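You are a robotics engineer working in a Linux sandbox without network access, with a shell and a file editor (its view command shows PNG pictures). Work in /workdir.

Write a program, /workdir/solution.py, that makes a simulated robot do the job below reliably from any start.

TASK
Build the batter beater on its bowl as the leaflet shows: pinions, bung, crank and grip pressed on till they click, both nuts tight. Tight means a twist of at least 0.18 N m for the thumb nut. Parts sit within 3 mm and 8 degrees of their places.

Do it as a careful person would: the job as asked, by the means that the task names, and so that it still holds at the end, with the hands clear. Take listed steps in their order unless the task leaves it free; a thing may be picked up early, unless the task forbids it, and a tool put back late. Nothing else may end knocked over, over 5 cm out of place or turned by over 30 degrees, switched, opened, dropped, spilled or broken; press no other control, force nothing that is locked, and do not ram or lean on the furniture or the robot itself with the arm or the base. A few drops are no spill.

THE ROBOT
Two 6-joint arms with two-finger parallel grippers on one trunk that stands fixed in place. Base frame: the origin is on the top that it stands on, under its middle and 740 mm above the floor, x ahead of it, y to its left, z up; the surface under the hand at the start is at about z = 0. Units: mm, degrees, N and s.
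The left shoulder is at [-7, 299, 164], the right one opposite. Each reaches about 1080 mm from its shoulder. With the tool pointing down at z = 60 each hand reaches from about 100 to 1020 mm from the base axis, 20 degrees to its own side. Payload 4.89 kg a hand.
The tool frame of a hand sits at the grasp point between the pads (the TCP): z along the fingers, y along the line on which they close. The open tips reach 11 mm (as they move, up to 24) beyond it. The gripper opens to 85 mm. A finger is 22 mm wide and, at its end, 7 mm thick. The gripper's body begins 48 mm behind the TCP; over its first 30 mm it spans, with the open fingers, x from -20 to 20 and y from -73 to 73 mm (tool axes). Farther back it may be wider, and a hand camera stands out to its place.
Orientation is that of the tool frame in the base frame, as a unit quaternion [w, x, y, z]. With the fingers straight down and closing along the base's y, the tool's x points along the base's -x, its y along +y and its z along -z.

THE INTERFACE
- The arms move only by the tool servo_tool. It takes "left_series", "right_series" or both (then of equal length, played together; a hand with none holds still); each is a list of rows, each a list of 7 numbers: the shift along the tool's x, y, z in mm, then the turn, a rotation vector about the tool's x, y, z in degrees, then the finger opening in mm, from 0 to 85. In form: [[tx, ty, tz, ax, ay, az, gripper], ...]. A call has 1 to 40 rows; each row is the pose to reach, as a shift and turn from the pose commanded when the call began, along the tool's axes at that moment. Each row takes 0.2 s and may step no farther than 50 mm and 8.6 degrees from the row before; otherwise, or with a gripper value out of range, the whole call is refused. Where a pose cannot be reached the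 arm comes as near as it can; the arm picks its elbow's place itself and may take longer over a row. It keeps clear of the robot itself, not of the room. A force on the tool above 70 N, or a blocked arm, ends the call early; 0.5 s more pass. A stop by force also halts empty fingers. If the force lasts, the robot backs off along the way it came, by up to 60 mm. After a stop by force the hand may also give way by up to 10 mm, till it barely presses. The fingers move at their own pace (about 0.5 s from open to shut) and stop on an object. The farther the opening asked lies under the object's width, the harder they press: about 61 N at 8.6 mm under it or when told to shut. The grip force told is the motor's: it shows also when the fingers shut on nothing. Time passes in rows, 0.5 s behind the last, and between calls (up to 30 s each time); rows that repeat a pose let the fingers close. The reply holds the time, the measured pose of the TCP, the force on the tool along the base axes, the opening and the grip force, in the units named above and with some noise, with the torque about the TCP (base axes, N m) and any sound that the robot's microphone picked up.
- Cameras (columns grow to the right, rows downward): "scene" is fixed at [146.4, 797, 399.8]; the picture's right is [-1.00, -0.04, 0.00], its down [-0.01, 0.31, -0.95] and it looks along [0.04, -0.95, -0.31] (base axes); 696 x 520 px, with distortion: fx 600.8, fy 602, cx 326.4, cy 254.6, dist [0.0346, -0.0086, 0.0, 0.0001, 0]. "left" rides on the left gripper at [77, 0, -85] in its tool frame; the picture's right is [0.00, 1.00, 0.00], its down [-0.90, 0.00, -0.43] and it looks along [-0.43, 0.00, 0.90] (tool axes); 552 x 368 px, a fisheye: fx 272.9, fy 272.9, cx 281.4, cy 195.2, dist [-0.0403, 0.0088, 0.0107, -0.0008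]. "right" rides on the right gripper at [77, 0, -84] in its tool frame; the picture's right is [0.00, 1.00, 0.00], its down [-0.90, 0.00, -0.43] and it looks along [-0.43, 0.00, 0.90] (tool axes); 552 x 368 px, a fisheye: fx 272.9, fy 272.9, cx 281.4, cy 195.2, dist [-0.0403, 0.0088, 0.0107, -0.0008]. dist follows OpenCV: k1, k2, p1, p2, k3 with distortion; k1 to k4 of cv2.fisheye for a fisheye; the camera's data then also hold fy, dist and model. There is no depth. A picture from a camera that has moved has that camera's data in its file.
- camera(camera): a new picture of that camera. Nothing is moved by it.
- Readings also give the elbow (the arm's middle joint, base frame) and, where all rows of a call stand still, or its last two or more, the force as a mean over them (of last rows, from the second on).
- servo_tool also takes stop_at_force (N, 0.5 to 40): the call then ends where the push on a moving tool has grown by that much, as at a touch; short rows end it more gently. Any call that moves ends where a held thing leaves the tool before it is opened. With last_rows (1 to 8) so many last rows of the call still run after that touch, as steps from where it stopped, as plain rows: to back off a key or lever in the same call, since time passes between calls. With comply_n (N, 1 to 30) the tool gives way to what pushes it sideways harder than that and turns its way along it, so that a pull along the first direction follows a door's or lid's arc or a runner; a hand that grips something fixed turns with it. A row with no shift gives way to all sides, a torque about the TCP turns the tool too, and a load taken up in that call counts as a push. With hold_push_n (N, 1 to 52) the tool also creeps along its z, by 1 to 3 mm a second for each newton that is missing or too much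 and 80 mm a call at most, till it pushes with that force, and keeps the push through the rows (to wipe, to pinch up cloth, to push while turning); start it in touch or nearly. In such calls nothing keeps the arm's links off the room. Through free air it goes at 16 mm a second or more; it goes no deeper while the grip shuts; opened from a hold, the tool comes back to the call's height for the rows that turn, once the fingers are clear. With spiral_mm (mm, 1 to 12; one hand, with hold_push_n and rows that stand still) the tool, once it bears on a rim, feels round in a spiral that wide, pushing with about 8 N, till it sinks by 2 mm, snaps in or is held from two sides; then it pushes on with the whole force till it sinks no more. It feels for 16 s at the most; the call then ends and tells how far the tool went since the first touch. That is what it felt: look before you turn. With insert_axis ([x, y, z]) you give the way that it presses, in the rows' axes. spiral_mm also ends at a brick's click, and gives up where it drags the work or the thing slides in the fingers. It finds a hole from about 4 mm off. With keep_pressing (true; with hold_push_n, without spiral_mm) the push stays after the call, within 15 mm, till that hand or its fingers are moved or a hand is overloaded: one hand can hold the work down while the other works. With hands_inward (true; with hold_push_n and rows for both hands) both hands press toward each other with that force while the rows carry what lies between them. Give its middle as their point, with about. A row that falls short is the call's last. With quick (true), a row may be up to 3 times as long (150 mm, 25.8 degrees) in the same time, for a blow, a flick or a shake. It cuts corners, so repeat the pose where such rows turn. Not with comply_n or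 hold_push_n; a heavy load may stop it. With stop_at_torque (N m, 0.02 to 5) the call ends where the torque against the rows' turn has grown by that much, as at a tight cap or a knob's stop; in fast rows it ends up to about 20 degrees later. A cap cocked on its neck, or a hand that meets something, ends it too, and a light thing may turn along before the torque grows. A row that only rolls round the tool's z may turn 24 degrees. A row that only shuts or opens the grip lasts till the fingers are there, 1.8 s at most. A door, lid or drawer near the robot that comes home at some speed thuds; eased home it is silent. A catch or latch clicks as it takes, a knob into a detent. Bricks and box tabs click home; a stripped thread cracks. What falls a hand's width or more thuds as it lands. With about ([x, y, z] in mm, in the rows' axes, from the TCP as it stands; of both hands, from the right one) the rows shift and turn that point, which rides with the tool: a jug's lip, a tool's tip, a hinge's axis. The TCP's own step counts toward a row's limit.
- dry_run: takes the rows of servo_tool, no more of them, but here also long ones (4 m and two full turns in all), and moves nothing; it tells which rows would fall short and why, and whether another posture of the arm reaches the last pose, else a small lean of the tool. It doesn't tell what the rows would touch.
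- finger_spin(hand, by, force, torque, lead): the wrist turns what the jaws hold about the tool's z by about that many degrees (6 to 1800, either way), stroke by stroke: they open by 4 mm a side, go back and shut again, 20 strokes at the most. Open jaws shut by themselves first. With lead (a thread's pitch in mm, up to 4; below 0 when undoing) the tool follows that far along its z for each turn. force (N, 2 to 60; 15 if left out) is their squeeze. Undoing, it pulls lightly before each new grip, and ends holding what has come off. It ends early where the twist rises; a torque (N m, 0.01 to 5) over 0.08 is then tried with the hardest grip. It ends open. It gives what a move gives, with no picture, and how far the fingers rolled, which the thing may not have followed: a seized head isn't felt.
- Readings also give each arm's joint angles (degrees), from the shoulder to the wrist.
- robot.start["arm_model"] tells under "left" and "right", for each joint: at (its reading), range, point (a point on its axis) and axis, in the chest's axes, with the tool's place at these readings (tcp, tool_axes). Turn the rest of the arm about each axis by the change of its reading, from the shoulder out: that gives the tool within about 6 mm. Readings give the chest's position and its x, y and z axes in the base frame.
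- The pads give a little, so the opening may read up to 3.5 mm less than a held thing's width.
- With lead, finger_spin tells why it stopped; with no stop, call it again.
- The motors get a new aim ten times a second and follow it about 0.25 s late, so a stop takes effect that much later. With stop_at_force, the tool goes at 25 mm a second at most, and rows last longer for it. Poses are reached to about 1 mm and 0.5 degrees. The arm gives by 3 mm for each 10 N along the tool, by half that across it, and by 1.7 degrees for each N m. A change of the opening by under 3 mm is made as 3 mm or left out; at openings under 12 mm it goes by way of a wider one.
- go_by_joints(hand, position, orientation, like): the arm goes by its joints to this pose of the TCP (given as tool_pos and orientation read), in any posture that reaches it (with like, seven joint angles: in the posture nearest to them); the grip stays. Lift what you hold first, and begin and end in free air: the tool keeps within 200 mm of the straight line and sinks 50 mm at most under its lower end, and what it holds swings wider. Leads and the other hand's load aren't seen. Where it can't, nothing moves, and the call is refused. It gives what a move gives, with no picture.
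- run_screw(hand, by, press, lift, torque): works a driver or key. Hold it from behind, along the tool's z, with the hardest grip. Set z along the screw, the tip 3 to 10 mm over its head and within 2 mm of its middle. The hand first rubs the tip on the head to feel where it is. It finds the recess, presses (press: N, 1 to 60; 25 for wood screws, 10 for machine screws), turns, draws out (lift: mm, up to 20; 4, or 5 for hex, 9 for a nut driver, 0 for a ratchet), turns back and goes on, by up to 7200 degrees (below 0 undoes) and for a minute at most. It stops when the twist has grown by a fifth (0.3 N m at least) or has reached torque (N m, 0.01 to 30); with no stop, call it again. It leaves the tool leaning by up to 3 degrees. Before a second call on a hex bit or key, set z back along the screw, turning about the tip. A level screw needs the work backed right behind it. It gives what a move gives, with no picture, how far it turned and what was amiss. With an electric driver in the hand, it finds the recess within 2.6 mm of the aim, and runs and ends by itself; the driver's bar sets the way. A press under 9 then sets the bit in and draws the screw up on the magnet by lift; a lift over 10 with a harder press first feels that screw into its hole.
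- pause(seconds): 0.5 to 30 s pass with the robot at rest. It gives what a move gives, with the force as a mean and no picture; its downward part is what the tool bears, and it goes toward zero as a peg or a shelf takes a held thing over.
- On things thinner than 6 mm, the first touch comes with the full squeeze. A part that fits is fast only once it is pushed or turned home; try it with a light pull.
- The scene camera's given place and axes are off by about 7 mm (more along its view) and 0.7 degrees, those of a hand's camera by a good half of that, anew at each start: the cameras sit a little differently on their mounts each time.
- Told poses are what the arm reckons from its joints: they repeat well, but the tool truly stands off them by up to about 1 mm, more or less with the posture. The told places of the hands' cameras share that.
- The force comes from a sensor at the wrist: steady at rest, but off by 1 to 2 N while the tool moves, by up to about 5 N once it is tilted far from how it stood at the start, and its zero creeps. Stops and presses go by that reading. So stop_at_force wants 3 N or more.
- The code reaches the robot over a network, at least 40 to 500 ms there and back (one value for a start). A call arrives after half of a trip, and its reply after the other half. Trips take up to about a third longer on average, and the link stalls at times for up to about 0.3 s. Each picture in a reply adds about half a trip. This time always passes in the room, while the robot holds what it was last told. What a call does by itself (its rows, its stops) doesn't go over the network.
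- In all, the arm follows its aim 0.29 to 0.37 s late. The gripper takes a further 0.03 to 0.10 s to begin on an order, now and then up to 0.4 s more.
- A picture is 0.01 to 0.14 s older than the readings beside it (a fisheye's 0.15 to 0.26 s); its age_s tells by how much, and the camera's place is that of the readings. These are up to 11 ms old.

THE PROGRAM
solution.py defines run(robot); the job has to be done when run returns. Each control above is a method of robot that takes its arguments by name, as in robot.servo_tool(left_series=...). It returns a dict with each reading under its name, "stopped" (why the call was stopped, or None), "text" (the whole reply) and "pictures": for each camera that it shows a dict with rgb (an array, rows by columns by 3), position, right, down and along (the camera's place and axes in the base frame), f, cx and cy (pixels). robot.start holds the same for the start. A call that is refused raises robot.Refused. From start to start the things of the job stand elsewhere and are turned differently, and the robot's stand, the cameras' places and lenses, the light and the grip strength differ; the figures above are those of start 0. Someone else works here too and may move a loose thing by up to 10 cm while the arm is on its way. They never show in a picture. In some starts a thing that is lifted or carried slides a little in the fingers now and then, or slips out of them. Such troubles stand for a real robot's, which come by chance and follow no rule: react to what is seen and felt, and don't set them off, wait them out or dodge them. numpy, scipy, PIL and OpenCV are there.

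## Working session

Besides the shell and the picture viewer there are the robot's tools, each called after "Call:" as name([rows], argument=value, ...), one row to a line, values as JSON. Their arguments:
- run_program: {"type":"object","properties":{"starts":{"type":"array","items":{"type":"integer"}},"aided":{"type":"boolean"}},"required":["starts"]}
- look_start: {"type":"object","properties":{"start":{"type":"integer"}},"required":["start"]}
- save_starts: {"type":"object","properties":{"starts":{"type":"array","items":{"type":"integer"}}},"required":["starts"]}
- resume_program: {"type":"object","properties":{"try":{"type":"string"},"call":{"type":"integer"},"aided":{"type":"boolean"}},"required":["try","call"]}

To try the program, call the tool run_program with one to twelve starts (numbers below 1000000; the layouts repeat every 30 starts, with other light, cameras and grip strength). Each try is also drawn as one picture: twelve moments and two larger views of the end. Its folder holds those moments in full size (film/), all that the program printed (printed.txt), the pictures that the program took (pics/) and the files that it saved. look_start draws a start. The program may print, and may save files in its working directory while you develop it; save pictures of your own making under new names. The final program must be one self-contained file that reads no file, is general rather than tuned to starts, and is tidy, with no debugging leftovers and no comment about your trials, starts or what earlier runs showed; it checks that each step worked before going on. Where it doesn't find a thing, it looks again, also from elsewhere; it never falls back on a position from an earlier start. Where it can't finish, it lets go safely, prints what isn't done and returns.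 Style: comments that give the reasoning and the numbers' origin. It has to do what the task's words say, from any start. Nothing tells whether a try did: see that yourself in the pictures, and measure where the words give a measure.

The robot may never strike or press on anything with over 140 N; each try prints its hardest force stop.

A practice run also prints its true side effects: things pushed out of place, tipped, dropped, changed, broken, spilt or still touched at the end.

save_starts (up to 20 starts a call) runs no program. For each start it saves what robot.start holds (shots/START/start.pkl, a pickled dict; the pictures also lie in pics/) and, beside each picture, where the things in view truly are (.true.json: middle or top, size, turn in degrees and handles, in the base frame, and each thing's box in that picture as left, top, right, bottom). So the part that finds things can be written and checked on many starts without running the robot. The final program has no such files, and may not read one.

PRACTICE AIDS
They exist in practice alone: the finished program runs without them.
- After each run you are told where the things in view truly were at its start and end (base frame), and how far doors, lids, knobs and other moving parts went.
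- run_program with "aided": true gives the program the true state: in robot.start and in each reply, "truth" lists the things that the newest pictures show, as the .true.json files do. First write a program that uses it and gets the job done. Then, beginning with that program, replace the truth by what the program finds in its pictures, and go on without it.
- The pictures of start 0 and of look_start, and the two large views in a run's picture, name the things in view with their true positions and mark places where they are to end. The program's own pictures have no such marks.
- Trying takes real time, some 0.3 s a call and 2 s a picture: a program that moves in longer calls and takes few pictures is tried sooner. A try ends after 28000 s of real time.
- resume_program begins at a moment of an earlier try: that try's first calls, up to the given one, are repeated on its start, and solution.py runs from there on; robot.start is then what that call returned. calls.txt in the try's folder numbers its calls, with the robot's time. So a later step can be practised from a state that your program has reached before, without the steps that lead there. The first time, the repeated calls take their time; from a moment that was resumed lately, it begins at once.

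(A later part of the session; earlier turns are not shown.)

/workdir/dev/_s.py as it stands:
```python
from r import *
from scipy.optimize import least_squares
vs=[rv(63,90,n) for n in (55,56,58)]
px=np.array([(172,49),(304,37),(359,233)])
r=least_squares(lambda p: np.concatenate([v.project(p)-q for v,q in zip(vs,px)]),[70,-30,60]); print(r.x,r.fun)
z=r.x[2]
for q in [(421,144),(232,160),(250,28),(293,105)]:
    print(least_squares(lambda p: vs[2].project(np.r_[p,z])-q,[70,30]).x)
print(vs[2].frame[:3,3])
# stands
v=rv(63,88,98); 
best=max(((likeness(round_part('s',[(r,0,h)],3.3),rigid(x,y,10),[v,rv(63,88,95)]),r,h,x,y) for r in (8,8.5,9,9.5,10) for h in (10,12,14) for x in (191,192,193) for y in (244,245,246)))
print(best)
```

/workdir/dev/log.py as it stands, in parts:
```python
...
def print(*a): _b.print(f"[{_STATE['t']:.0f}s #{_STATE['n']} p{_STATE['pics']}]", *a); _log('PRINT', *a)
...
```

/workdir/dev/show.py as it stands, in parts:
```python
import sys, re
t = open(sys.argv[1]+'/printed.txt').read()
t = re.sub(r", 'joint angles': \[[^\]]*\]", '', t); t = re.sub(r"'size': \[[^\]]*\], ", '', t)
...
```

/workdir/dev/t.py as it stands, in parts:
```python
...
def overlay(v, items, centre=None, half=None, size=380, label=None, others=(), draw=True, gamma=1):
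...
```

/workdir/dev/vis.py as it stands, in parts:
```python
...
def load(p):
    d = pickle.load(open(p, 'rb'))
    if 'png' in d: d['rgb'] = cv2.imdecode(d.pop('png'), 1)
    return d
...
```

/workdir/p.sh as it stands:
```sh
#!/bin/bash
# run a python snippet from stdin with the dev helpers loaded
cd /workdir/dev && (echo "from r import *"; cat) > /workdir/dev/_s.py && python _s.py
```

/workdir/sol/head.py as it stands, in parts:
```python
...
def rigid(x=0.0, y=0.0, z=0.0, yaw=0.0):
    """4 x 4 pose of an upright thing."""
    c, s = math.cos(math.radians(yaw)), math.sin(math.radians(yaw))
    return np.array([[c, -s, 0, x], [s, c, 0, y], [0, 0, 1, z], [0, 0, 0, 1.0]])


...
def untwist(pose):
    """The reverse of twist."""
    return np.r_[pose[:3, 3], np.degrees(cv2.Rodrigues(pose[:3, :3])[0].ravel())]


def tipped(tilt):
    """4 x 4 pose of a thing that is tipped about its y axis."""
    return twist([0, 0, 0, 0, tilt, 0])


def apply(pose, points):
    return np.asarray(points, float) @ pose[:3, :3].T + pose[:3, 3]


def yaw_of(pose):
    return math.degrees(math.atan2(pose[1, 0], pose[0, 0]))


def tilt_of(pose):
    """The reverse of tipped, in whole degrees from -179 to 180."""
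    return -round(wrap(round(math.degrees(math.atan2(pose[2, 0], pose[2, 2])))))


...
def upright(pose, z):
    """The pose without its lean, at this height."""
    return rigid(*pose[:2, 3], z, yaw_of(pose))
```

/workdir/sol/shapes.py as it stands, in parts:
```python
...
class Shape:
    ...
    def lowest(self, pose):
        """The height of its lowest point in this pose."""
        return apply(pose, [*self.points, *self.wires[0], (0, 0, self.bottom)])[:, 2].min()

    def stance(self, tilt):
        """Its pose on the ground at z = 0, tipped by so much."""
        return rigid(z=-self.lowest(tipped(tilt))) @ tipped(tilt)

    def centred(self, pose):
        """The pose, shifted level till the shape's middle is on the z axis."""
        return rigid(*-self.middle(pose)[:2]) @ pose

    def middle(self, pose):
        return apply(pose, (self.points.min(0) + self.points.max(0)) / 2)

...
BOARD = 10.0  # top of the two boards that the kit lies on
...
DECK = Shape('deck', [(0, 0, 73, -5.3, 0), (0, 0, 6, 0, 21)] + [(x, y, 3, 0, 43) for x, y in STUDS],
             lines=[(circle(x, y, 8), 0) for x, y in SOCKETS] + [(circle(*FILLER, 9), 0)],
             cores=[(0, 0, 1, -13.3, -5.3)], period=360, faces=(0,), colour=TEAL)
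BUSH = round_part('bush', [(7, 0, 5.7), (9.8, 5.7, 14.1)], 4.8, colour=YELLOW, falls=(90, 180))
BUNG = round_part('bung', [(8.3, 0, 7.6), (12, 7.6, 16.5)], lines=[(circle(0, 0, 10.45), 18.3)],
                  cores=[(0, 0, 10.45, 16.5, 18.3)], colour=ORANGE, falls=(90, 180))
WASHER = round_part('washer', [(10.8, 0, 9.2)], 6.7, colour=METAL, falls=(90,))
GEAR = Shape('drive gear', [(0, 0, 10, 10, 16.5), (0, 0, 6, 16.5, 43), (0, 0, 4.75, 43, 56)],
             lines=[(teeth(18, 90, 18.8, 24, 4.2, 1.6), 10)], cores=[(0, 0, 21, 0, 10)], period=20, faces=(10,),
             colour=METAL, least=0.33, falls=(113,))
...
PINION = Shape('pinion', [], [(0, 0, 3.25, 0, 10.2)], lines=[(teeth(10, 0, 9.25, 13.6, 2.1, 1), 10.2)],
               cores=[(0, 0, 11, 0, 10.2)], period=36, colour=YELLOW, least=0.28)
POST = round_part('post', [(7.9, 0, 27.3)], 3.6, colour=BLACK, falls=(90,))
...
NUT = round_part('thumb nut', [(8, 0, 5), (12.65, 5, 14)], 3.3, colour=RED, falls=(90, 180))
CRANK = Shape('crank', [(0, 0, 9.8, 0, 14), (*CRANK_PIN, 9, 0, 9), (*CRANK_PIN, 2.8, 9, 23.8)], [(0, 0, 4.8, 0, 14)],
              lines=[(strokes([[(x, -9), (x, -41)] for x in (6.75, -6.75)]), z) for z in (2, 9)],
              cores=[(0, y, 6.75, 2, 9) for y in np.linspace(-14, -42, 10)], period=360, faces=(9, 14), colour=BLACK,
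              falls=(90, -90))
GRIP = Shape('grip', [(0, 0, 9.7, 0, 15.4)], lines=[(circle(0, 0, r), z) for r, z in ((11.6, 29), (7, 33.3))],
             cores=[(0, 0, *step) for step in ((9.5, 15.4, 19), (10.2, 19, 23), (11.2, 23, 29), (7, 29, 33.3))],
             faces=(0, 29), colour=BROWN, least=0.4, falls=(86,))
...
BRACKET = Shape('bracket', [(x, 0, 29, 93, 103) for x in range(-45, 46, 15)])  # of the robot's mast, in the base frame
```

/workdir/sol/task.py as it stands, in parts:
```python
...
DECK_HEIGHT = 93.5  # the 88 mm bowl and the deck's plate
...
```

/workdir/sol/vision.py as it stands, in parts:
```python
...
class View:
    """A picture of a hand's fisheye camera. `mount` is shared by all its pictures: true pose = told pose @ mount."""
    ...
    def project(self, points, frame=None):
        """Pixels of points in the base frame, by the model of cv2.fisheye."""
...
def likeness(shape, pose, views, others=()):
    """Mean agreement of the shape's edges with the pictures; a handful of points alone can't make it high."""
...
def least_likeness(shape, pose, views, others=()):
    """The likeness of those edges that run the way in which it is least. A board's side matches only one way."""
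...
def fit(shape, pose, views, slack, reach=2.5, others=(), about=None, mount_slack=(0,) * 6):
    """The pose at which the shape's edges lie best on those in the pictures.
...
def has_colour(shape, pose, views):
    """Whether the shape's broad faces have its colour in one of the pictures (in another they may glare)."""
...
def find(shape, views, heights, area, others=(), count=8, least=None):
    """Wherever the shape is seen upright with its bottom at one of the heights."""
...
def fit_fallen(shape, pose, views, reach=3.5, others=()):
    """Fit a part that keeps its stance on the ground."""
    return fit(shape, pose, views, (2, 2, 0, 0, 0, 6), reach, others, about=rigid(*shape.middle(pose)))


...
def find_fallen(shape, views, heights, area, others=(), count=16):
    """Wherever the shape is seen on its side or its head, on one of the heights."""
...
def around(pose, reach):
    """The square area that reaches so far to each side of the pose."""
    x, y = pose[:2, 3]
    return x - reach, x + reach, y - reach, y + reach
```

View /tmp/a.png

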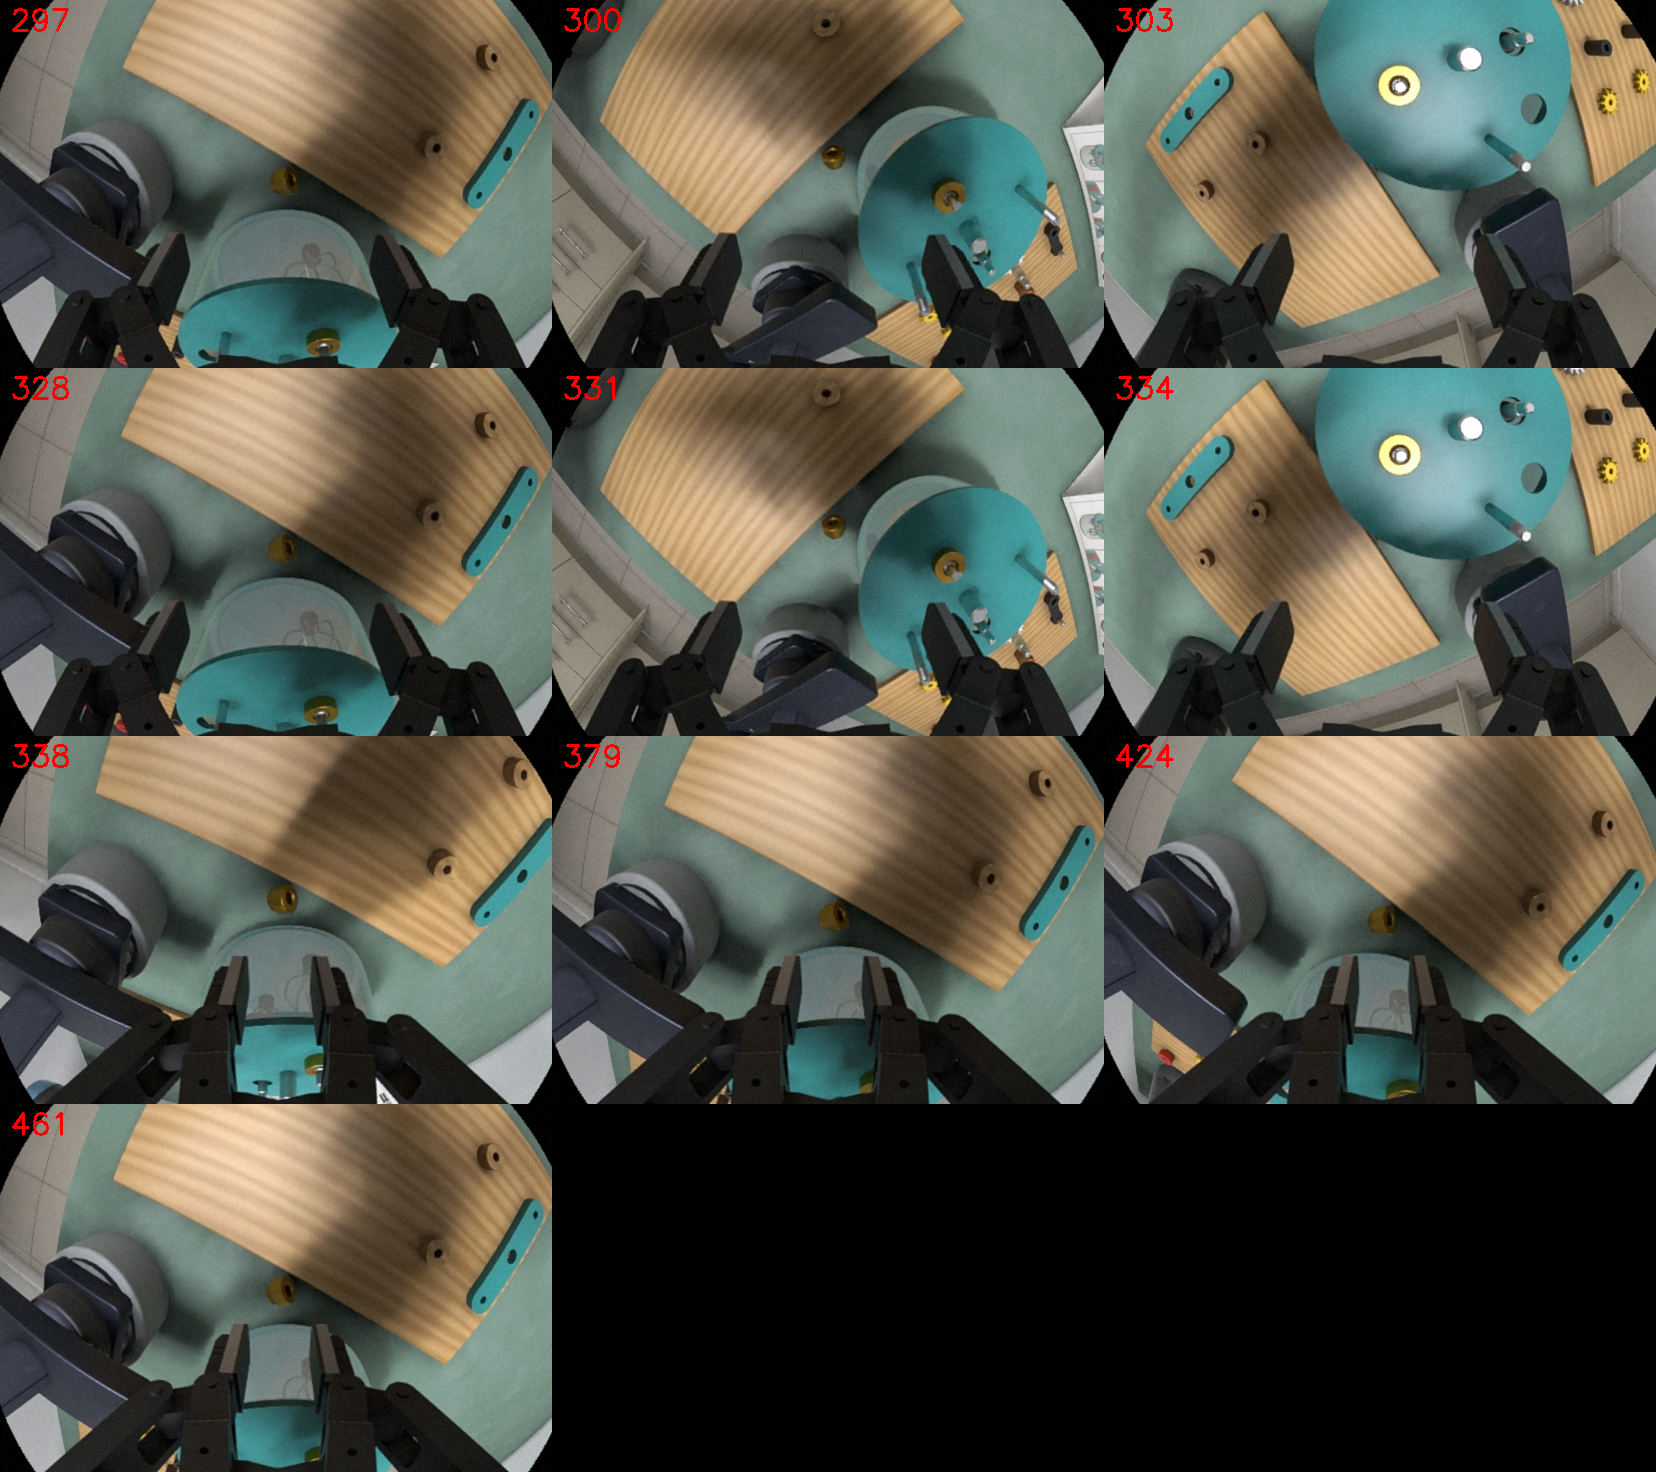

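```bash
cd /workdir && cat dev/r.py && cat dev/log.py | head -90 && ls runs/066_start103/pics | grep left.png | head -12 | tr '\n' ' '
```

```text
"""views of a logged run"""
from t import *
import t as _t
exec(open('/workdir/sol/task.py').read(), _t._m.__dict__)
globals().update({k: v for k, v in _t._m.__dict__.items() if not k.startswith('__')})
SH = {s.name: s for s in (BOWL, WHISK, DECK, BUSH, BUNG, WASHER, GEAR, PINION, POST, BRIDGE, NUT, CRANK, GRIP)}
def rv(run, start, n):
    d = pic(run, start, n); v = view(d, d['mount']); v.d = d
    v.load = (SH[d['load']], v.tool @ d['held']) if d['load'] else None
    v.built = [(SH[k], p) for k, p in d['built']]; v.work = d['work']
    v.model = joined(DECK, v.built) if d['base'] == 'deck' else BOWL
    return v
def tip(v, half=45, size=380, items=(), label=None, gamma=0.8, dz=24):
    return overlay(v, list(items), centre=v.project(apply(v.tool, [0, 0, dz])), half=half, size=size, label=label, gamma=gamma)
def mk(v):
    j=Job.__new__(Job); j.base=DECK if v.d['base']=='deck' else BOWL; j.work=v.work; j.built=v.built
    h=Hand.__new__(Hand); h.frame=v.tool; h.pose=tool_pose(v.tool,-135); h.load=None
    if v.load:
        h.load=next(s for s in ON_BOWL+ON_DECK if s.shape is v.load[0]); h.held=v.d['held']
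    return j,h
import json as _json
def raw(run, start, n, hand, like, gap):
    """a picture of a run without log; like = a logged view of the same start and hand (for the mount)"""
    b = f'/workdir/runs/{run:03d}_start{start}/pics/{n:03d}_{hand}'
    d = _json.load(open(b + '.json')); d['rgb'] = cv2.imread(b + '.png')[..., ::-1]
    v = View(d, like.mount, np.eye(4), gap); v.tool = v.told @ np.linalg.inv(like.told) @ like.tool
    return v


# ---- development only
import pickle as _pickle, traceback as _tb, builtins as _b
_LOG = open('log.txt', 'w', buffering=1)
def _log(*a): _b.print(*a, file=_LOG)
def print(*a): _b.print(f"[{_STATE['t']:.0f}s #{_STATE['n']} p{_STATE['pics']}]", *a); _log('PRINT', *a)
def _six(T): return np.round(np.r_[T[:3, 3], Rotation.from_matrix(T[:3, :3]).as_euler('xyz', degrees=True)], 2).tolist()
_move = Arm.move
def _logged(self, *way, **kw):
    ok = _move(self, *way, **kw)
    way = [w for w in way if not np.isscalar(w)]
    goal = np.r_[way[-1][:6], [np.nan]*(6-len(way[-1]))] if way else np.full(6, np.nan)
    err = [round(float(e), 1) for e in self.pose-goal if e == e]
    opts = {k: round(v, 2) for k, v in kw.items() if k not in ('step', 'turn', 'rest')}
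    _log(f"  {self.hand[0]} {_STATE['t']:.0f}s #{_STATE['n']}", np.round(self.pose, 1).tolist(), 'err', err, 'F', self.force.tolist(), 'Mz', self.moment[2], 'gap', self.gap, _STATE['gf'].get(self.hand), opts or '', _STATE['extra'] or '', 'STOP' if self.stopped else '')
    return ok
Arm.move = _logged
_STATE = dict(t=0, n=0, pics=0, gf={}, extra=None, truth=None, tool={}, gap={}, job=None)
class _Spy:
    def __init__(self, robot): self._r = robot
    def __getattr__(self, name):
        f = getattr(self._r, name)
        if name not in ('servo_tool', 'camera', 'dry_run', 'pause', 'finger_spin', 'go_by_joints'): return f
        def call(**kw):
            rep = f(**kw); _STATE['n'] += 1
            if 'time_s' in rep: _STATE['t'] = rep['time_s']
            if name == 'dry_run': _log('  dry', rep['text'].split('(row')[-1][:70])
            if 'left_gripper_force' in rep and name != 'camera':
                for h in ('left', 'right'):
                    _STATE['gf'][h] = rep[h+'_gripper_force']; _STATE['tool'][h] = rep[h+'_tool_pos'], rep[h+'_orientation']; _STATE['gap'][h] = rep[h+'_finger_gap']
                skip = ('text', 'pictures', 'truth', 'chest axes', 'chest position', 'stopped', 'head pan, tilt')
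                _STATE['extra'] = {k[:16 if v != '' else 200]: ('force' if isinstance(v, str) and 'changed by as much' in v else str(v)[:80]) for k, v in rep.items() if k not in skip and not k.startswith(('left_', 'right_', 'time')) and 'allow a turn' not in k}
            if name == "camera" and kw["camera"] != "scene":
                h = kw['camera']; d = dict(rep['pictures'][h]); t = rep.get('truth')
                _STATE['truth'] = d['truth'] = (t['things'] if isinstance(t, dict) else t) or []
                d['tool'] = _STATE['tool'].get(h); d['gap'] = _STATE['gap'].get(h); d['hand'] = h; d['call'] = _STATE['n']
                j = _STATE['job']
                if j:
                    H = getattr(j, h); d['mount'] = H.mount.copy(); d['work'] = j.work; d['held'] = H.held if H.load else None; d['load'] = H.load and H.load.shape.name
                    d['built'] = [(s.name, p) for s, p in j.built]; d['base'] = j.base.name; d['todo'] = len(j.to_do); d['mounts'] = j.left.mount.copy(), j.right.mount.copy()
                d['png'] = cv2.imencode('.png', d.pop('rgb'))[1]
                _pickle.dump(d, open(f"p{_STATE['pics']:03d}.pkl", 'wb')); _log(f"  pic p{_STATE['pics']:03d} #{_STATE['n']}"); _STATE['pics'] += 1
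            return rep
        return call
def _wrap(cls, name, before=None, after=None):
    f = getattr(cls, name)
    def g(self, *a, **k):
        if before: _log(before(self, *a, **k))
        r = f(self, *a, **k)
        if after: _log(after(self, r, *a, **k))
        return r
    setattr(cls, name, g)
_like = likeness
def likeness(shape, pose, views, others=()):
    _STATE['like'] = r = _like(shape, pose, views, others); _STATE['pose'] = pose; return r
_find = find
def find(*a, **k):
    r = _find(*a, **k); _STATE['found'] = [round(float(x[0]), 2) for x in r]; return r
def _tr(name): return [(t['centre'], t['yaw'], t['tilt']) for t in _STATE['truth'] or [] if name in t['name']]
_init = Job.__init__
def _ji(self, robot): _init(self, robot); _STATE['job'] = self
Job.__init__ = _ji
_wrap(Job, 'put_on', lambda s, h, st: f'==== {st.shape.name} {st.place} t={_STATE["t"]:.0f} #{_STATE["n"]}')
for _n in ('rescue', 'take', 'approach', 'press', 'run_down', 'make_room', 'find_work', 'wring', 'set_down', 'search_work', 'square_deck'): _wrap(Job, _n, lambda *a, _n=_n, **k: f'-- {_n}')
_wrap(Job, 'insert', lambda *a: '-- insert', lambda s, r, h, st, *a: f'* inserted {st.shape.name} height {s.height_of_load(h):.1f} seat {st.seat}')
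_wrap(Job, 'calibrate', None, lambda s, r, h, d: f'* calibrated {_six(h.mount)} deck {r is not None and _six(r)} {_tr("deck")}')
_wrap(Job, 'survey', None, lambda s, r, *a: '* survey ' + ' | '.join(f'{k.name} {np.round(p[:3,3],1).tolist()} {yaw_of(p):.0f} t{tilt_of(p)}' for k, p in s.loose))
_wrap(Job, 'inspect', lambda s, h, sh, p: f'-- inspect {sh.name} p{_STATE["pics"]} {np.round(sh.middle(p)).tolist()} t{tilt_of(p)}', lambda s, r, h, sh, p: f'* inspected p{_STATE["pics"]} ' + (f'{np.round(sh.middle(r)).tolist()} t{tilt_of(r)}' if r is not None else 'None') + f' {_tr(sh.name)}')
_wrap(Job, 'refit_work', None, lambda s, r, *a: f'* work {r} {s.work is not None and _six(s.work)} like {_STATE["like"]:.2f} {_tr("deck" if s.base is DECK else "bowl")}')
_wrap(Job, 'refit_load', None, lambda s, r, h, v: f'* held {_six(np.diag([1., -1, -1, 1]) @ h.held)} like {_like(h.load.shape, v.tool @ h.held, [v]):.2f}')
_wrap(Job, 'whisk_lean', None, lambda s, r, *a: f'* peg {np.round(r, 2)}')
_wrap(Job, 'turned_part', None, lambda s, r, *a: f'* turned {_six(r)}')
_wrap(Job, 'wring', None, lambda s, r, *a: f'* wrung {r}')
_wrap(Job, 'choose_way', None, lambda s, r, h, w, *a, **k: f'* grasp {np.round(h.pose_of(r[0])[3:5], 1)} at {np.round(r[0][:3, 3])}' if r else '  no way')
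_wrap(Job, 'check_seat', None, lambda s, r, h, st, pl: f'* seat {st.shape.name} {_six(np.linalg.inv(s.work) @ _STATE["pose"])} like {_STATE["like"]:.2f} {_tr(st.shape.name.split()[-1])}')
_wrap(Job, 'line_up', None, lambda s, r, h, pl, z: f'  lined {np.round(pl[:2, 3], 2)} miss {np.round((np.linalg.inv(s.work) @ h.frame @ h.held)[:2, 3] - pl[:2, 3], 2)} z {z:.1f}')
_run = run
def run(robot):
    try: _run(_Spy(robot))
    except Exception: _log(_tb.format_exc()); _b.print(_tb.format_exc()[-600:])
000_left.png 118_left.png 120_left.png 123_left.png 125_left.png 127_left.png 129_left.png 131_left.png 134_left.png 136_left.png 138_left.png 149_left.png 
```

```bash
cd /workdir && cat >> dev/r.py <<'E'

CAM = np.eye(4); CAM[:3,:3] = np.array([[0,1,0],[-0.9026,0,-0.4305],[-0.4305,0,0.9026]]).T; CAM[:3,3] = [77,0,-85]
def bare(run, start, n, mount, gap=60, hand='left'):
    b = f'/workdir/runs/{run:03d}_start{start}/pics/{n:03d}_{hand}'
    d = _json.load(open(b + '.json')); d['rgb'] = cv2.imread(b + '.png')[..., ::-1]
    v = View(d, mount, np.eye(4), gap); v.tool = v.told @ np.linalg.inv(CAM)
    return v
def recal(run, start):
    """mount of the left camera and the deck's pose, from an unlogged run"""
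    import glob
    ns = sorted(int(f.split('/')[-1][:3]) for f in glob.glob(f'/workdir/runs/{run:03d}_start{start}/pics/*_left.png'))[1:8]
    mount = np.eye(4); v = bare(run, start, ns[0], mount); h = DECK_HEIGHT + DECK.bottom
    deck = upright(find(DECK, [v], h + np.arange(-12, 13, 6), around(rigid(170, -15), 160), count=1)[0][1], DECK_HEIGHT)
    views = []
    for n in ns[1:]:
        views.append(bare(run, start, n, mount))
        for _ in range(2): deck = fit(DECK, deck, views, (5, 5, 0, 0, 0, 5), 12, mount_slack=(4, 4, 6, 0.6, 0.6, 0.6))
    return mount, deck
E
./p.sh <<'E'
m,deck=recal(66,103); print(untwist(m).round(2), deck[:3,3], yaw_of(deck))
work=[(DECK,deck),(BRACKET,rigid())]
ims=[]
for ns in ((297,300,303),(328,331,334),(363,366,369),(404,407,410),(449,452,455)):
    vs=[bare(66,103,n,m,85) for n in ns]
    for f in (find,find_fallen):
        r=f(BUSH,vs,(BOARD,0),around(rigid(116,70),30),work)
        print(ns,f.__name__,[(round(s,2),BUSH.middle(p).round(1).tolist(),tilt_of(p),round(yaw_of(p@tipped(-tilt_of(p))))) for s,p in r])
    # truth-like
    best=max(((likeness(BUSH,p,vs,work),p) for p in (fit_fallen(BUSH,rigid(117,70,0,yaw)@BUSH.centred(BUSH.stance(90)),vs,3.5,work) for yaw in range(0,360,15))),key=lambda i:i[0])
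    p=best[1]; print('  lying',round(best[0],2),BUSH.middle(p).round(1),round(yaw_of(p@tipped(-90))),least_likeness(BUSH,p,vs,work),has_colour(BUSH,p,vs))
    if len(ims)<4:
      for v in vs[:2]:
        c=v.project(np.array([117,70,9.]))
        ims.append(overlay(v,[],centre=c,half=30,size=380,gamma=0.6)); ims.append(overlay(v,[(BUSH,p)],centre=c,half=30,size=380,gamma=0.6))
cv2.imwrite('/tmp/a.png',np.hstack(ims))
E
```

```text
[-0.24  3.33  1.15 -0.05  0.19 -0.56] [166.6   -4.57  93.5 ] -5.127413652197407
(297, 300, 303) find []
(297, 300, 303) find_fallen [(np.float32(0.36), [117.5, 70.8, 9.8], 90, -121), (np.float32(0.32), [116.4, 69.9, 7.1], 180, 0)]
  lying 0.36 [117.5  70.8   9.8] -121 0.20412262325595604 True
(328, 331, 334) find []
(328, 331, 334) find_fallen [(np.float32(0.36), [117.1, 69.6, 7.1], 180, 0), (np.float32(0.34), [115.8, 72.4, 9.8], 90, -141)]
  lying 0.33 [117.   70.9   9.8] -138 0.22353794044214992 True
(363, 366, 369) find []
(363, 366, 369) find_fallen [(np.float32(0.36), [116.7, 69.8, 7.1], 180, 0), (np.float32(0.31), [117.6, 70.8, 9.8], 90, -122)]
  lying 0.34 [117.7  70.9   9.8] -133 0.20329903866503196 True
(404, 407, 410) find []
(404, 407, 410) find_fallen [(np.float32(0.36), [118.7, 71.6, 9.8], 90, -141), (np.float32(0.31), [117.6, 69.2, 7.1], 180, 0)]
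  lying 0.31 [117.5  70.7   9.8] -120 0.19874122134794728 True
(449, 452, 455) find []
(449, 452, 455) find_fallen [(np.float32(0.38), [117.1, 69.7, 7.1], 180, 0), (np.float32(0.32), [117.3, 71.0, 9.8], 90, -118)]
  lying 0.32 [117.3  70.9   9.8] -118 0.20343900052394912 True
```

View /tmp/a.png

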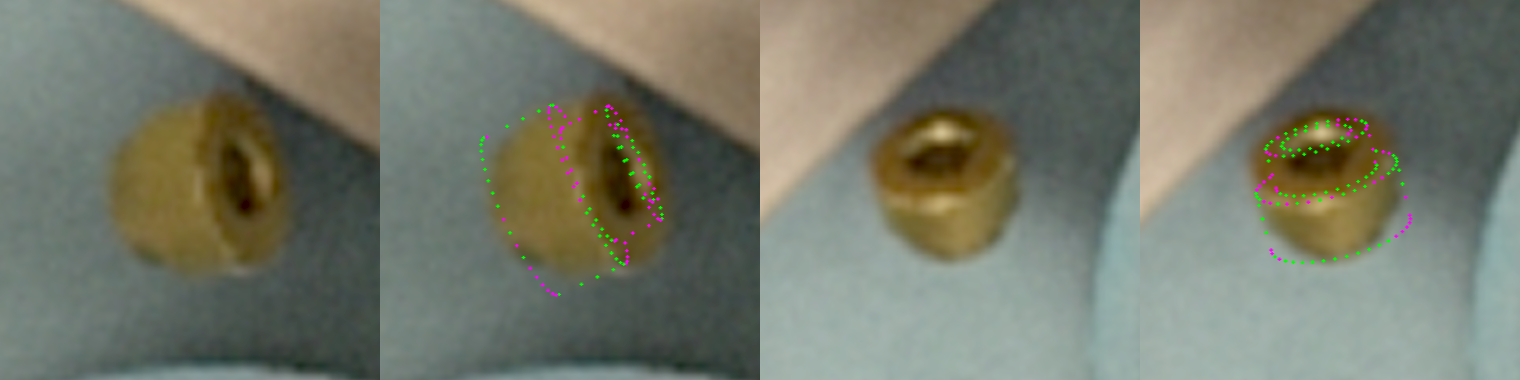

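```bash
cd /workdir && ./p.sh <<'E'
import time
m,deck=recal(66,103)
work=[(DECK,deck),(BRACKET,rigid())]
ims=[]
BUSH.falls=(64,90,180)
for ns in ((297,300,303),(328,331,334),(363,366,369),(404,407,410),(449,452,455)):
    vs=[bare(66,103,n,m,85) for n in ns]
    r=find_fallen(BUSH,vs,(BOARD,0),around(rigid(116,70),30),work)
    print(ns,[(round(float(s),2),BUSH.middle(p).round(1).tolist(),tilt_of(p),round(yaw_of(p@tipped(-tilt_of(p))))) for s,p in r])
    p=r[0][1]
    q=fit(BUSH,p,vs,(2,2,2,6,6,0),3.5,work); print('   free',tilt_of(q),math.degrees(math.acos(q[2,2])),likeness(BUSH,q,vs,work), BUSH.lowest(q))
    if len(ims)<4:
      for v in vs[:2]:
        c=v.project(np.array([117,70,9.]))
        ims.append(overlay(v,[],centre=c,half=30,size=380,gamma=0.6)); ims.append(overlay(v,[(BUSH,p)],centre=c,half=30,size=380,gamma=0.6))
cv2.imwrite('/tmp/a.png',np.hstack(ims))
vs=[bare(66,103,n,m,60) for n in (289,291,293)]
t=time.time(); r=find_fallen(BUSH,vs,(BOARD,0),around(rigid(190,0),150),work); print(time.time()-t)
print([(round(float(s),2),BUSH.middle(p).round(1).tolist(),tilt_of(p),round(yaw_of(p@tipped(-tilt_of(p))))) for s,p in r])
E
grep -h "inspected" runs/*/log.txt | cut -c1-220 | tail -40
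```

```text
(297, 300, 303) [(0.67, [117.2, 70.5, 9.4], 64, 57), (0.36, [117.5, 70.8, 9.8], 90, -121), (0.32, [116.4, 69.9, 7.1], 180, 0)]
   free 67 67.41781680360366 0.6647371 -0.3814106980916918
(328, 331, 334) [(0.65, [117.2, 70.4, 9.4], 64, 56), (0.36, [117.1, 69.6, 7.1], 180, 0), (0.34, [115.8, 72.4, 9.8], 90, -141)]
   free 66 66.06527177450572 0.6384734 -0.5593597375751811
(363, 366, 369) [(0.63, [117.1, 70.4, 9.4], 64, 54), (0.36, [116.7, 69.8, 7.1], 180, 0), (0.31, [117.6, 70.8, 9.8], 90, -122)]
   free 67 66.53264596873403 0.6340114 0.48148509607257495
(404, 407, 410) [(0.66, [117.4, 70.2, 9.4], 64, 57), (0.36, [118.7, 71.6, 9.8], 90, -141), (0.31, [117.6, 69.2, 7.1], 180, 0)]
   free 66 66.01948621336635 0.659443 0.3929014509841995
(449, 452, 455) [(0.65, [117.0, 70.3, 9.4], 64, 57), (0.38, [117.1, 69.7, 7.1], 180, 0), (0.32, [117.3, 71.0, 9.8], 90, -118)]
   free 67 66.71026573514668 0.6428321 0.1414587786773298
7.665457487106323
[(0.4, [117.3, 70.4, 7.1], 180, 0)]
* inspected p61 [225.0, 347.0, 15.0] t105 [([176.0, -3.0, 44.0], -91.0, 0), ([226.0, 338.0, 16.0], 6.0, 105), ([177.0, 31.0, 59.0], -91.0, 0)]
* inspected p26 [222.0, 61.0, 22.0] t111 [([224.0, -47.0, 44.0], -85.0, 0), ([221.0, -13.0, 59.0], -81.0, 0), ([223.0, 71.0, 23.0], 144.0, 113)]
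* inspected p32 [223.0, 60.0, 25.0] t107 [([224.0, -47.0, 44.0], -85.0, 0), ([221.0, -13.0, 59.0], -81.0, 0), ([223.0, 71.0, 23.0], 144.0, 113)]
* inspected p44 [223.0, 61.0, 24.0] t107 [([224.0, -47.0, 44.0], -85.0, 0), ([221.0, -13.0, 59.0], -81.0, 0), ([223.0, 71.0, 23.0], 144.0, 113)]
* inspected p3 [226.0, 347.0, 15.0] t105 [([176.0, -3.0, 44.0], -91.0, 0), ([226.0, 338.0, 16.0], 6.0, 105), ([177.0, 31.0, 59.0], -91.0, 0)]
* inspected p8 [371.0, 210.0, 15.0] t105 [([176.0, -3.0, 44.0], -91.0, 0), ([375.0, 203.0, 16.0], 30.0, 105), ([177.0, 31.0, 59.0], -91.0, 0)]
* inspected p6 [224.0, 60.0, 25.0] t108 [([224.0, -47.0, 44.0], -85.0, 0), ([221.0, -13.0, 59.0], -81.0, 0), ([223.0, 71.0, 23.0], 144.0, 113)]
* inspected p3 [223.0, 61.0, 22.0] t108 [([224.0, -47.0, 44.0], -85.0, 0), ([221.0, -13.0, 59.0], -81.0, 0), ([223.0, 71.0, 23.0], 144.0, 113)]
* inspected p6 [58.0, -194.0, 17.0] t180 [([57.0, -194.0, 17.0], 40.0, 180), ([63.0, -296.0, 17.0], -90.0, 0)]
* inspected p10 [400.0, 160.0, 7.0] t180 [([400.0, 160.0, 7.0], 10.0, 180), ([63.0, -296.0, 17.0], -90.0, 0)]
* inspected p14 [418.0, 157.0, 7.0] t0 [([418.0, 157.0, 7.0], -18.0, 0), ([63.0, -296.0, 17.0], -90.0, 0)]
* inspected p6 [154.0, -269.0, 23.0] t113 [([150.0, -268.0, 25.0], -101.0, 113)]
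* inspected p10 [406.0, 160.0, 33.0] t0 [([406.0, 160.0, 28.0], -100.0, 0)]
* inspected p6 [171.0, -195.0, 19.0] t0 []
* inspected p6 None []
* inspected p12 [219.0, -187.0, 22.0] t90 []
* inspected p17 [340.0, 51.0, 12.0] t90 []
* inspected p21 [396.0, 152.0, 12.0] t90 []
* inspected p25 [400.0, 161.0, 9.0] t0 []
* inspected p6 [222.0, 62.0, 21.0] t111 [([224.0, -47.0, 44.0], -85.0, 0), ([221.0, -13.0, 59.0], -81.0, 0), ([223.0, 71.0, 23.0], 144.0, 113)]
* inspected p11 [399.0, 151.0, 14.0] t105 [([224.0, -47.0, 44.0], -85.0, 0), ([221.0, -13.0, 59.0], -81.0, 0), ([394.0, 144.0, 16.0], 170.0, 105)]
* inspected p19 [374.0, 250.0, 15.0] t105 [([224.0, -47.0, 44.0], -85.0, 0), ([221.0, -13.0, 59.0], -81.0, 0), ([367.0, 256.0, 16.0], -128.0, 105)]
* inspected p24 [397.0, 300.0, 15.0] t105 [([224.0, -47.0, 44.0], -85.0, 0), ([221.0, -13.0, 59.0], -81.0, 0), ([388.0, 301.0, 16.0], -91.0, 105)]
* inspected p55 [78.0, -128.0, 17.0] t180 []
* inspected p59 [400.0, 160.0, 7.0] t180 []
* inspected p63 [399.0, 297.0, 10.0] t90 []
* inspected p67 [399.0, 157.0, 7.0] t0 []
* inspected p59 None []
* inspected p74 None []
* inspected p80 None []
* inspected p120 [93.0, -107.0, 7.0] t0 []
* inspected p134 [262.0, -199.0, 22.0] t0 []
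* inspected p4 [38.0, -46.0, 7.0] t0 [([39.0, -45.0, 7.0], 55.0, 0), ([165.0, 22.0, 95.0], -87.0, 0)]
* inspected p8 [38.0, -46.0, 7.0] t0 [([39.0, -45.0, 7.0], 55.0, 0), ([165.0, 22.0, 95.0], -87.0, 0)]
* inspected p12 [38.0, -46.0, 7.0] t0 [([39.0, -45.0, 7.0], 55.0, 0), ([165.0, 22.0, 95.0], -87.0, 0)]
* inspected p16 [39.0, -46.0, 7.0] t0 [([39.0, -45.0, 7.0], 55.0, 0), ([165.0, 22.0, 95.0], -87.0, 0)]
* inspected p20 [38.0, -46.0, 7.0] t0 [([39.0, -45.0, 7.0], 55.0, 0), ([165.0, 22.0, 95.0], -87.0, 0)]
* inspected p24 [39.0, -46.0, 7.0] t0 [([39.0, -45.0, 7.0], 55.0, 0), ([165.0, 22.0, 95.0], -87.0, 0)]
* inspected p28 [39.0, -46.0, 7.0] t0 [([39.0, -45.0, 7.0], 55.0, 0), ([165.0, 22.0, 95.0], -87.0, 0)]
* inspected p32 [38.0, -46.0, 7.0] t0 [([39.0, -45.0, 7.0], 55.0, 0), ([165.0, 22.0, 95.0], -87.0, 0)]
```

View /tmp/a.png

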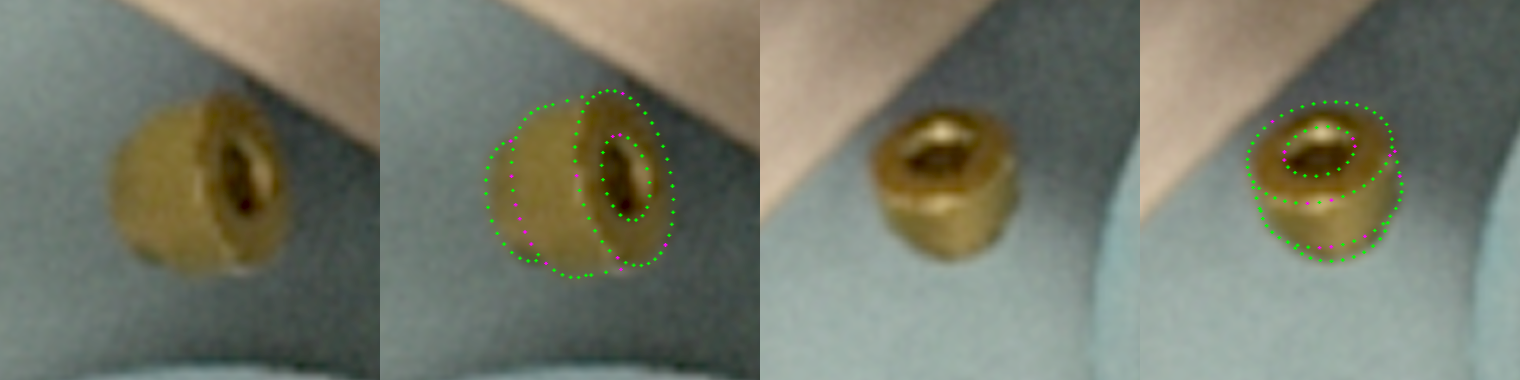

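```bash
cd /workdir && grep -H "slipped out" runs/*/printed.txt | sed 's/runs\///; s/\/printed.txt//; s/Trying again: the//; s/\[.*\]//' | awk -F: '{split($1,a,"_"); k=a[2]; if (!(k in first) || first[k]==a[1]) {first[k]=a[1]; s[k]=s[k] "," $2}} END {for (k in s) print k, first[k], s[k]}' | sed 's/ slipped out.//g' | sort -V; ./p.sh <<'E'
from scipy.spatial import ConvexHull
def com(s):
    g=np.stack(np.meshgrid(np.arange(-80,80,1.),np.arange(-80,80,1.),np.arange(-14,110,.5)+.25,indexing='ij'),-1).reshape(-1,3)
    ins=np.zeros(len(g),bool)
    for x,y,r,a,b in s.solids: ins|=(np.hypot(g[:,0]-x,g[:,1]-y)<r)&(g[:,2]>a)&(g[:,2]<b)
    for x,y,r,a,b in s.bores: ins&=~((np.hypot(g[:,0]-x,g[:,1]-y)<r)&(g[:,2]>a)&(g[:,2]<b))
    return g[ins].mean(0)
for s in (BUSH,BUNG,WASHER,GEAR,PINION,POST,NUT,GRIP,CRANK):
    c=com(s); P=s.points
    if s in (GEAR,PINION): P=np.vstack([P,P[P[:,2]<10.3]*[1,1,0]])
    if s is not CRANK:
        t=np.arange(0,181); h=np.array([apply(tipped(a),c)[2]-apply(tipped(a),P)[:,2].min() for a in t])
        hh=np.r_[h[1],h,h[-2]]
        print(s.name,c.round(1),'minima',[(int(a),round(h[a],2)) for a in t if hh[a+1]<min(hh[a],hh[a+2])],'maxima',[(int(a),round(h[a],2)) for a in t if hh[a+1]>max(hh[a],hh[a+2])])
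    else:
        H=ConvexHull(P); out={}
        for eq,sim in zip(H.equations,H.simplices):
            d=-(eq[:3]@c+eq[3]); q=c+d*eq[:3]; A=P[sim]; w=np.linalg.lstsq(np.vstack([A.T,np.ones(3)]),np.r_[q,1],rcond=None)[0]
            if (w>-1e-6).all(): print(' crank down',eq[:3].round(2),round(d,2))
        print(c)
E
```

```text
start9 026 ,  crank
start16 021 ,  bridge
start35 031 ,  post
start36 031 ,  drive gear,  crank
start44 041 ,  bush,  bridge
start46 041 ,  whisk,  whisk
start47 058 ,  whisk
start56 043 ,  whisk,  deck,  bush
start57 043 ,  bush
start59 042 ,  deck
start66 059 ,  pinion
start74 060 ,  deck
start77 061 , deck
start80 061 , deck, deck
start84 061 , post
start85 061 , drive gear
start89 063 ,  bush
start90 063 ,  deck,  bush
start93 063 ,  thumb nut,  crank
start102 066 , pinion
start103 066 , bush, bush
bush [0.  0.  8.5] minima [(0, np.float64(8.49)), (64, np.float64(10.03)), (90, np.float64(9.8)), (180, np.float64(5.61))] maxima [(40, np.float64(11.0)), (74, np.float64(10.19)), (120, np.float64(11.29))]
bung [ 0.   0.  10.4] minima [(0, np.float64(10.44)), (64, np.float64(12.03)), (90, np.float64(12.0)), (180, np.float64(7.86))] maxima [(38, np.float64(13.33)), (77, np.float64(12.33)), (117, np.float64(13.45))]
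washer [0.  0.  4.5] minima [(0, np.float64(4.5)), (90, np.float64(10.8)), (180, np.float64(4.7))] maxima [(67, np.float64(11.7)), (114, np.float64(11.78))]
drive gear [ 0.   0.  11.6] minima [(0, np.float64(11.57)), (112, np.float64(21.33)), (180, np.float64(44.43))] maxima [(64, np.float64(26.31)), (174, np.float64(44.69))]
pinion [0. 0. 5.] minima [(0, np.float64(5.0)), (90, np.float64(13.6)), (180, np.float64(5.2))] maxima [(70, np.float64(14.49)), (111, np.float64(14.56))]
post [ 0.   0.  13.8] minima [(0, np.float64(13.75)), (90, np.float64(7.9)), (180, np.float64(13.55))] maxima [(30, np.float64(15.86)), (150, np.float64(15.68))]
thumb nut [0.  0.  8.4] minima [(0, np.float64(8.41)), (47, np.float64(11.58)), (90, np.float64(12.65)), (180, np.float64(5.59))] maxima [(44, np.float64(11.6)), (75, np.float64(13.1)), (114, np.float64(13.83))]
grip [ 0.   0.  16.5] minima [(0, np.float64(16.45)), (86, np.float64(10.82)), (180, np.float64(16.85))] maxima [(31, np.float64(19.1)), (157, np.float64(18.25))]
 crank down [0.01 0.17 0.98] 13.34
 crank down [-0.02  0.17  0.98] 13.35
 crank down [0.45 0.11 0.88] 13.98
 crank down [ 1.   -0.02 -0.  ] 9.42
 crank down [-1.   -0.02 -0.  ] 9.41
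 crank down [ 0.  0. -1.] 6.25
[  0.   -22.94   6.25]
```

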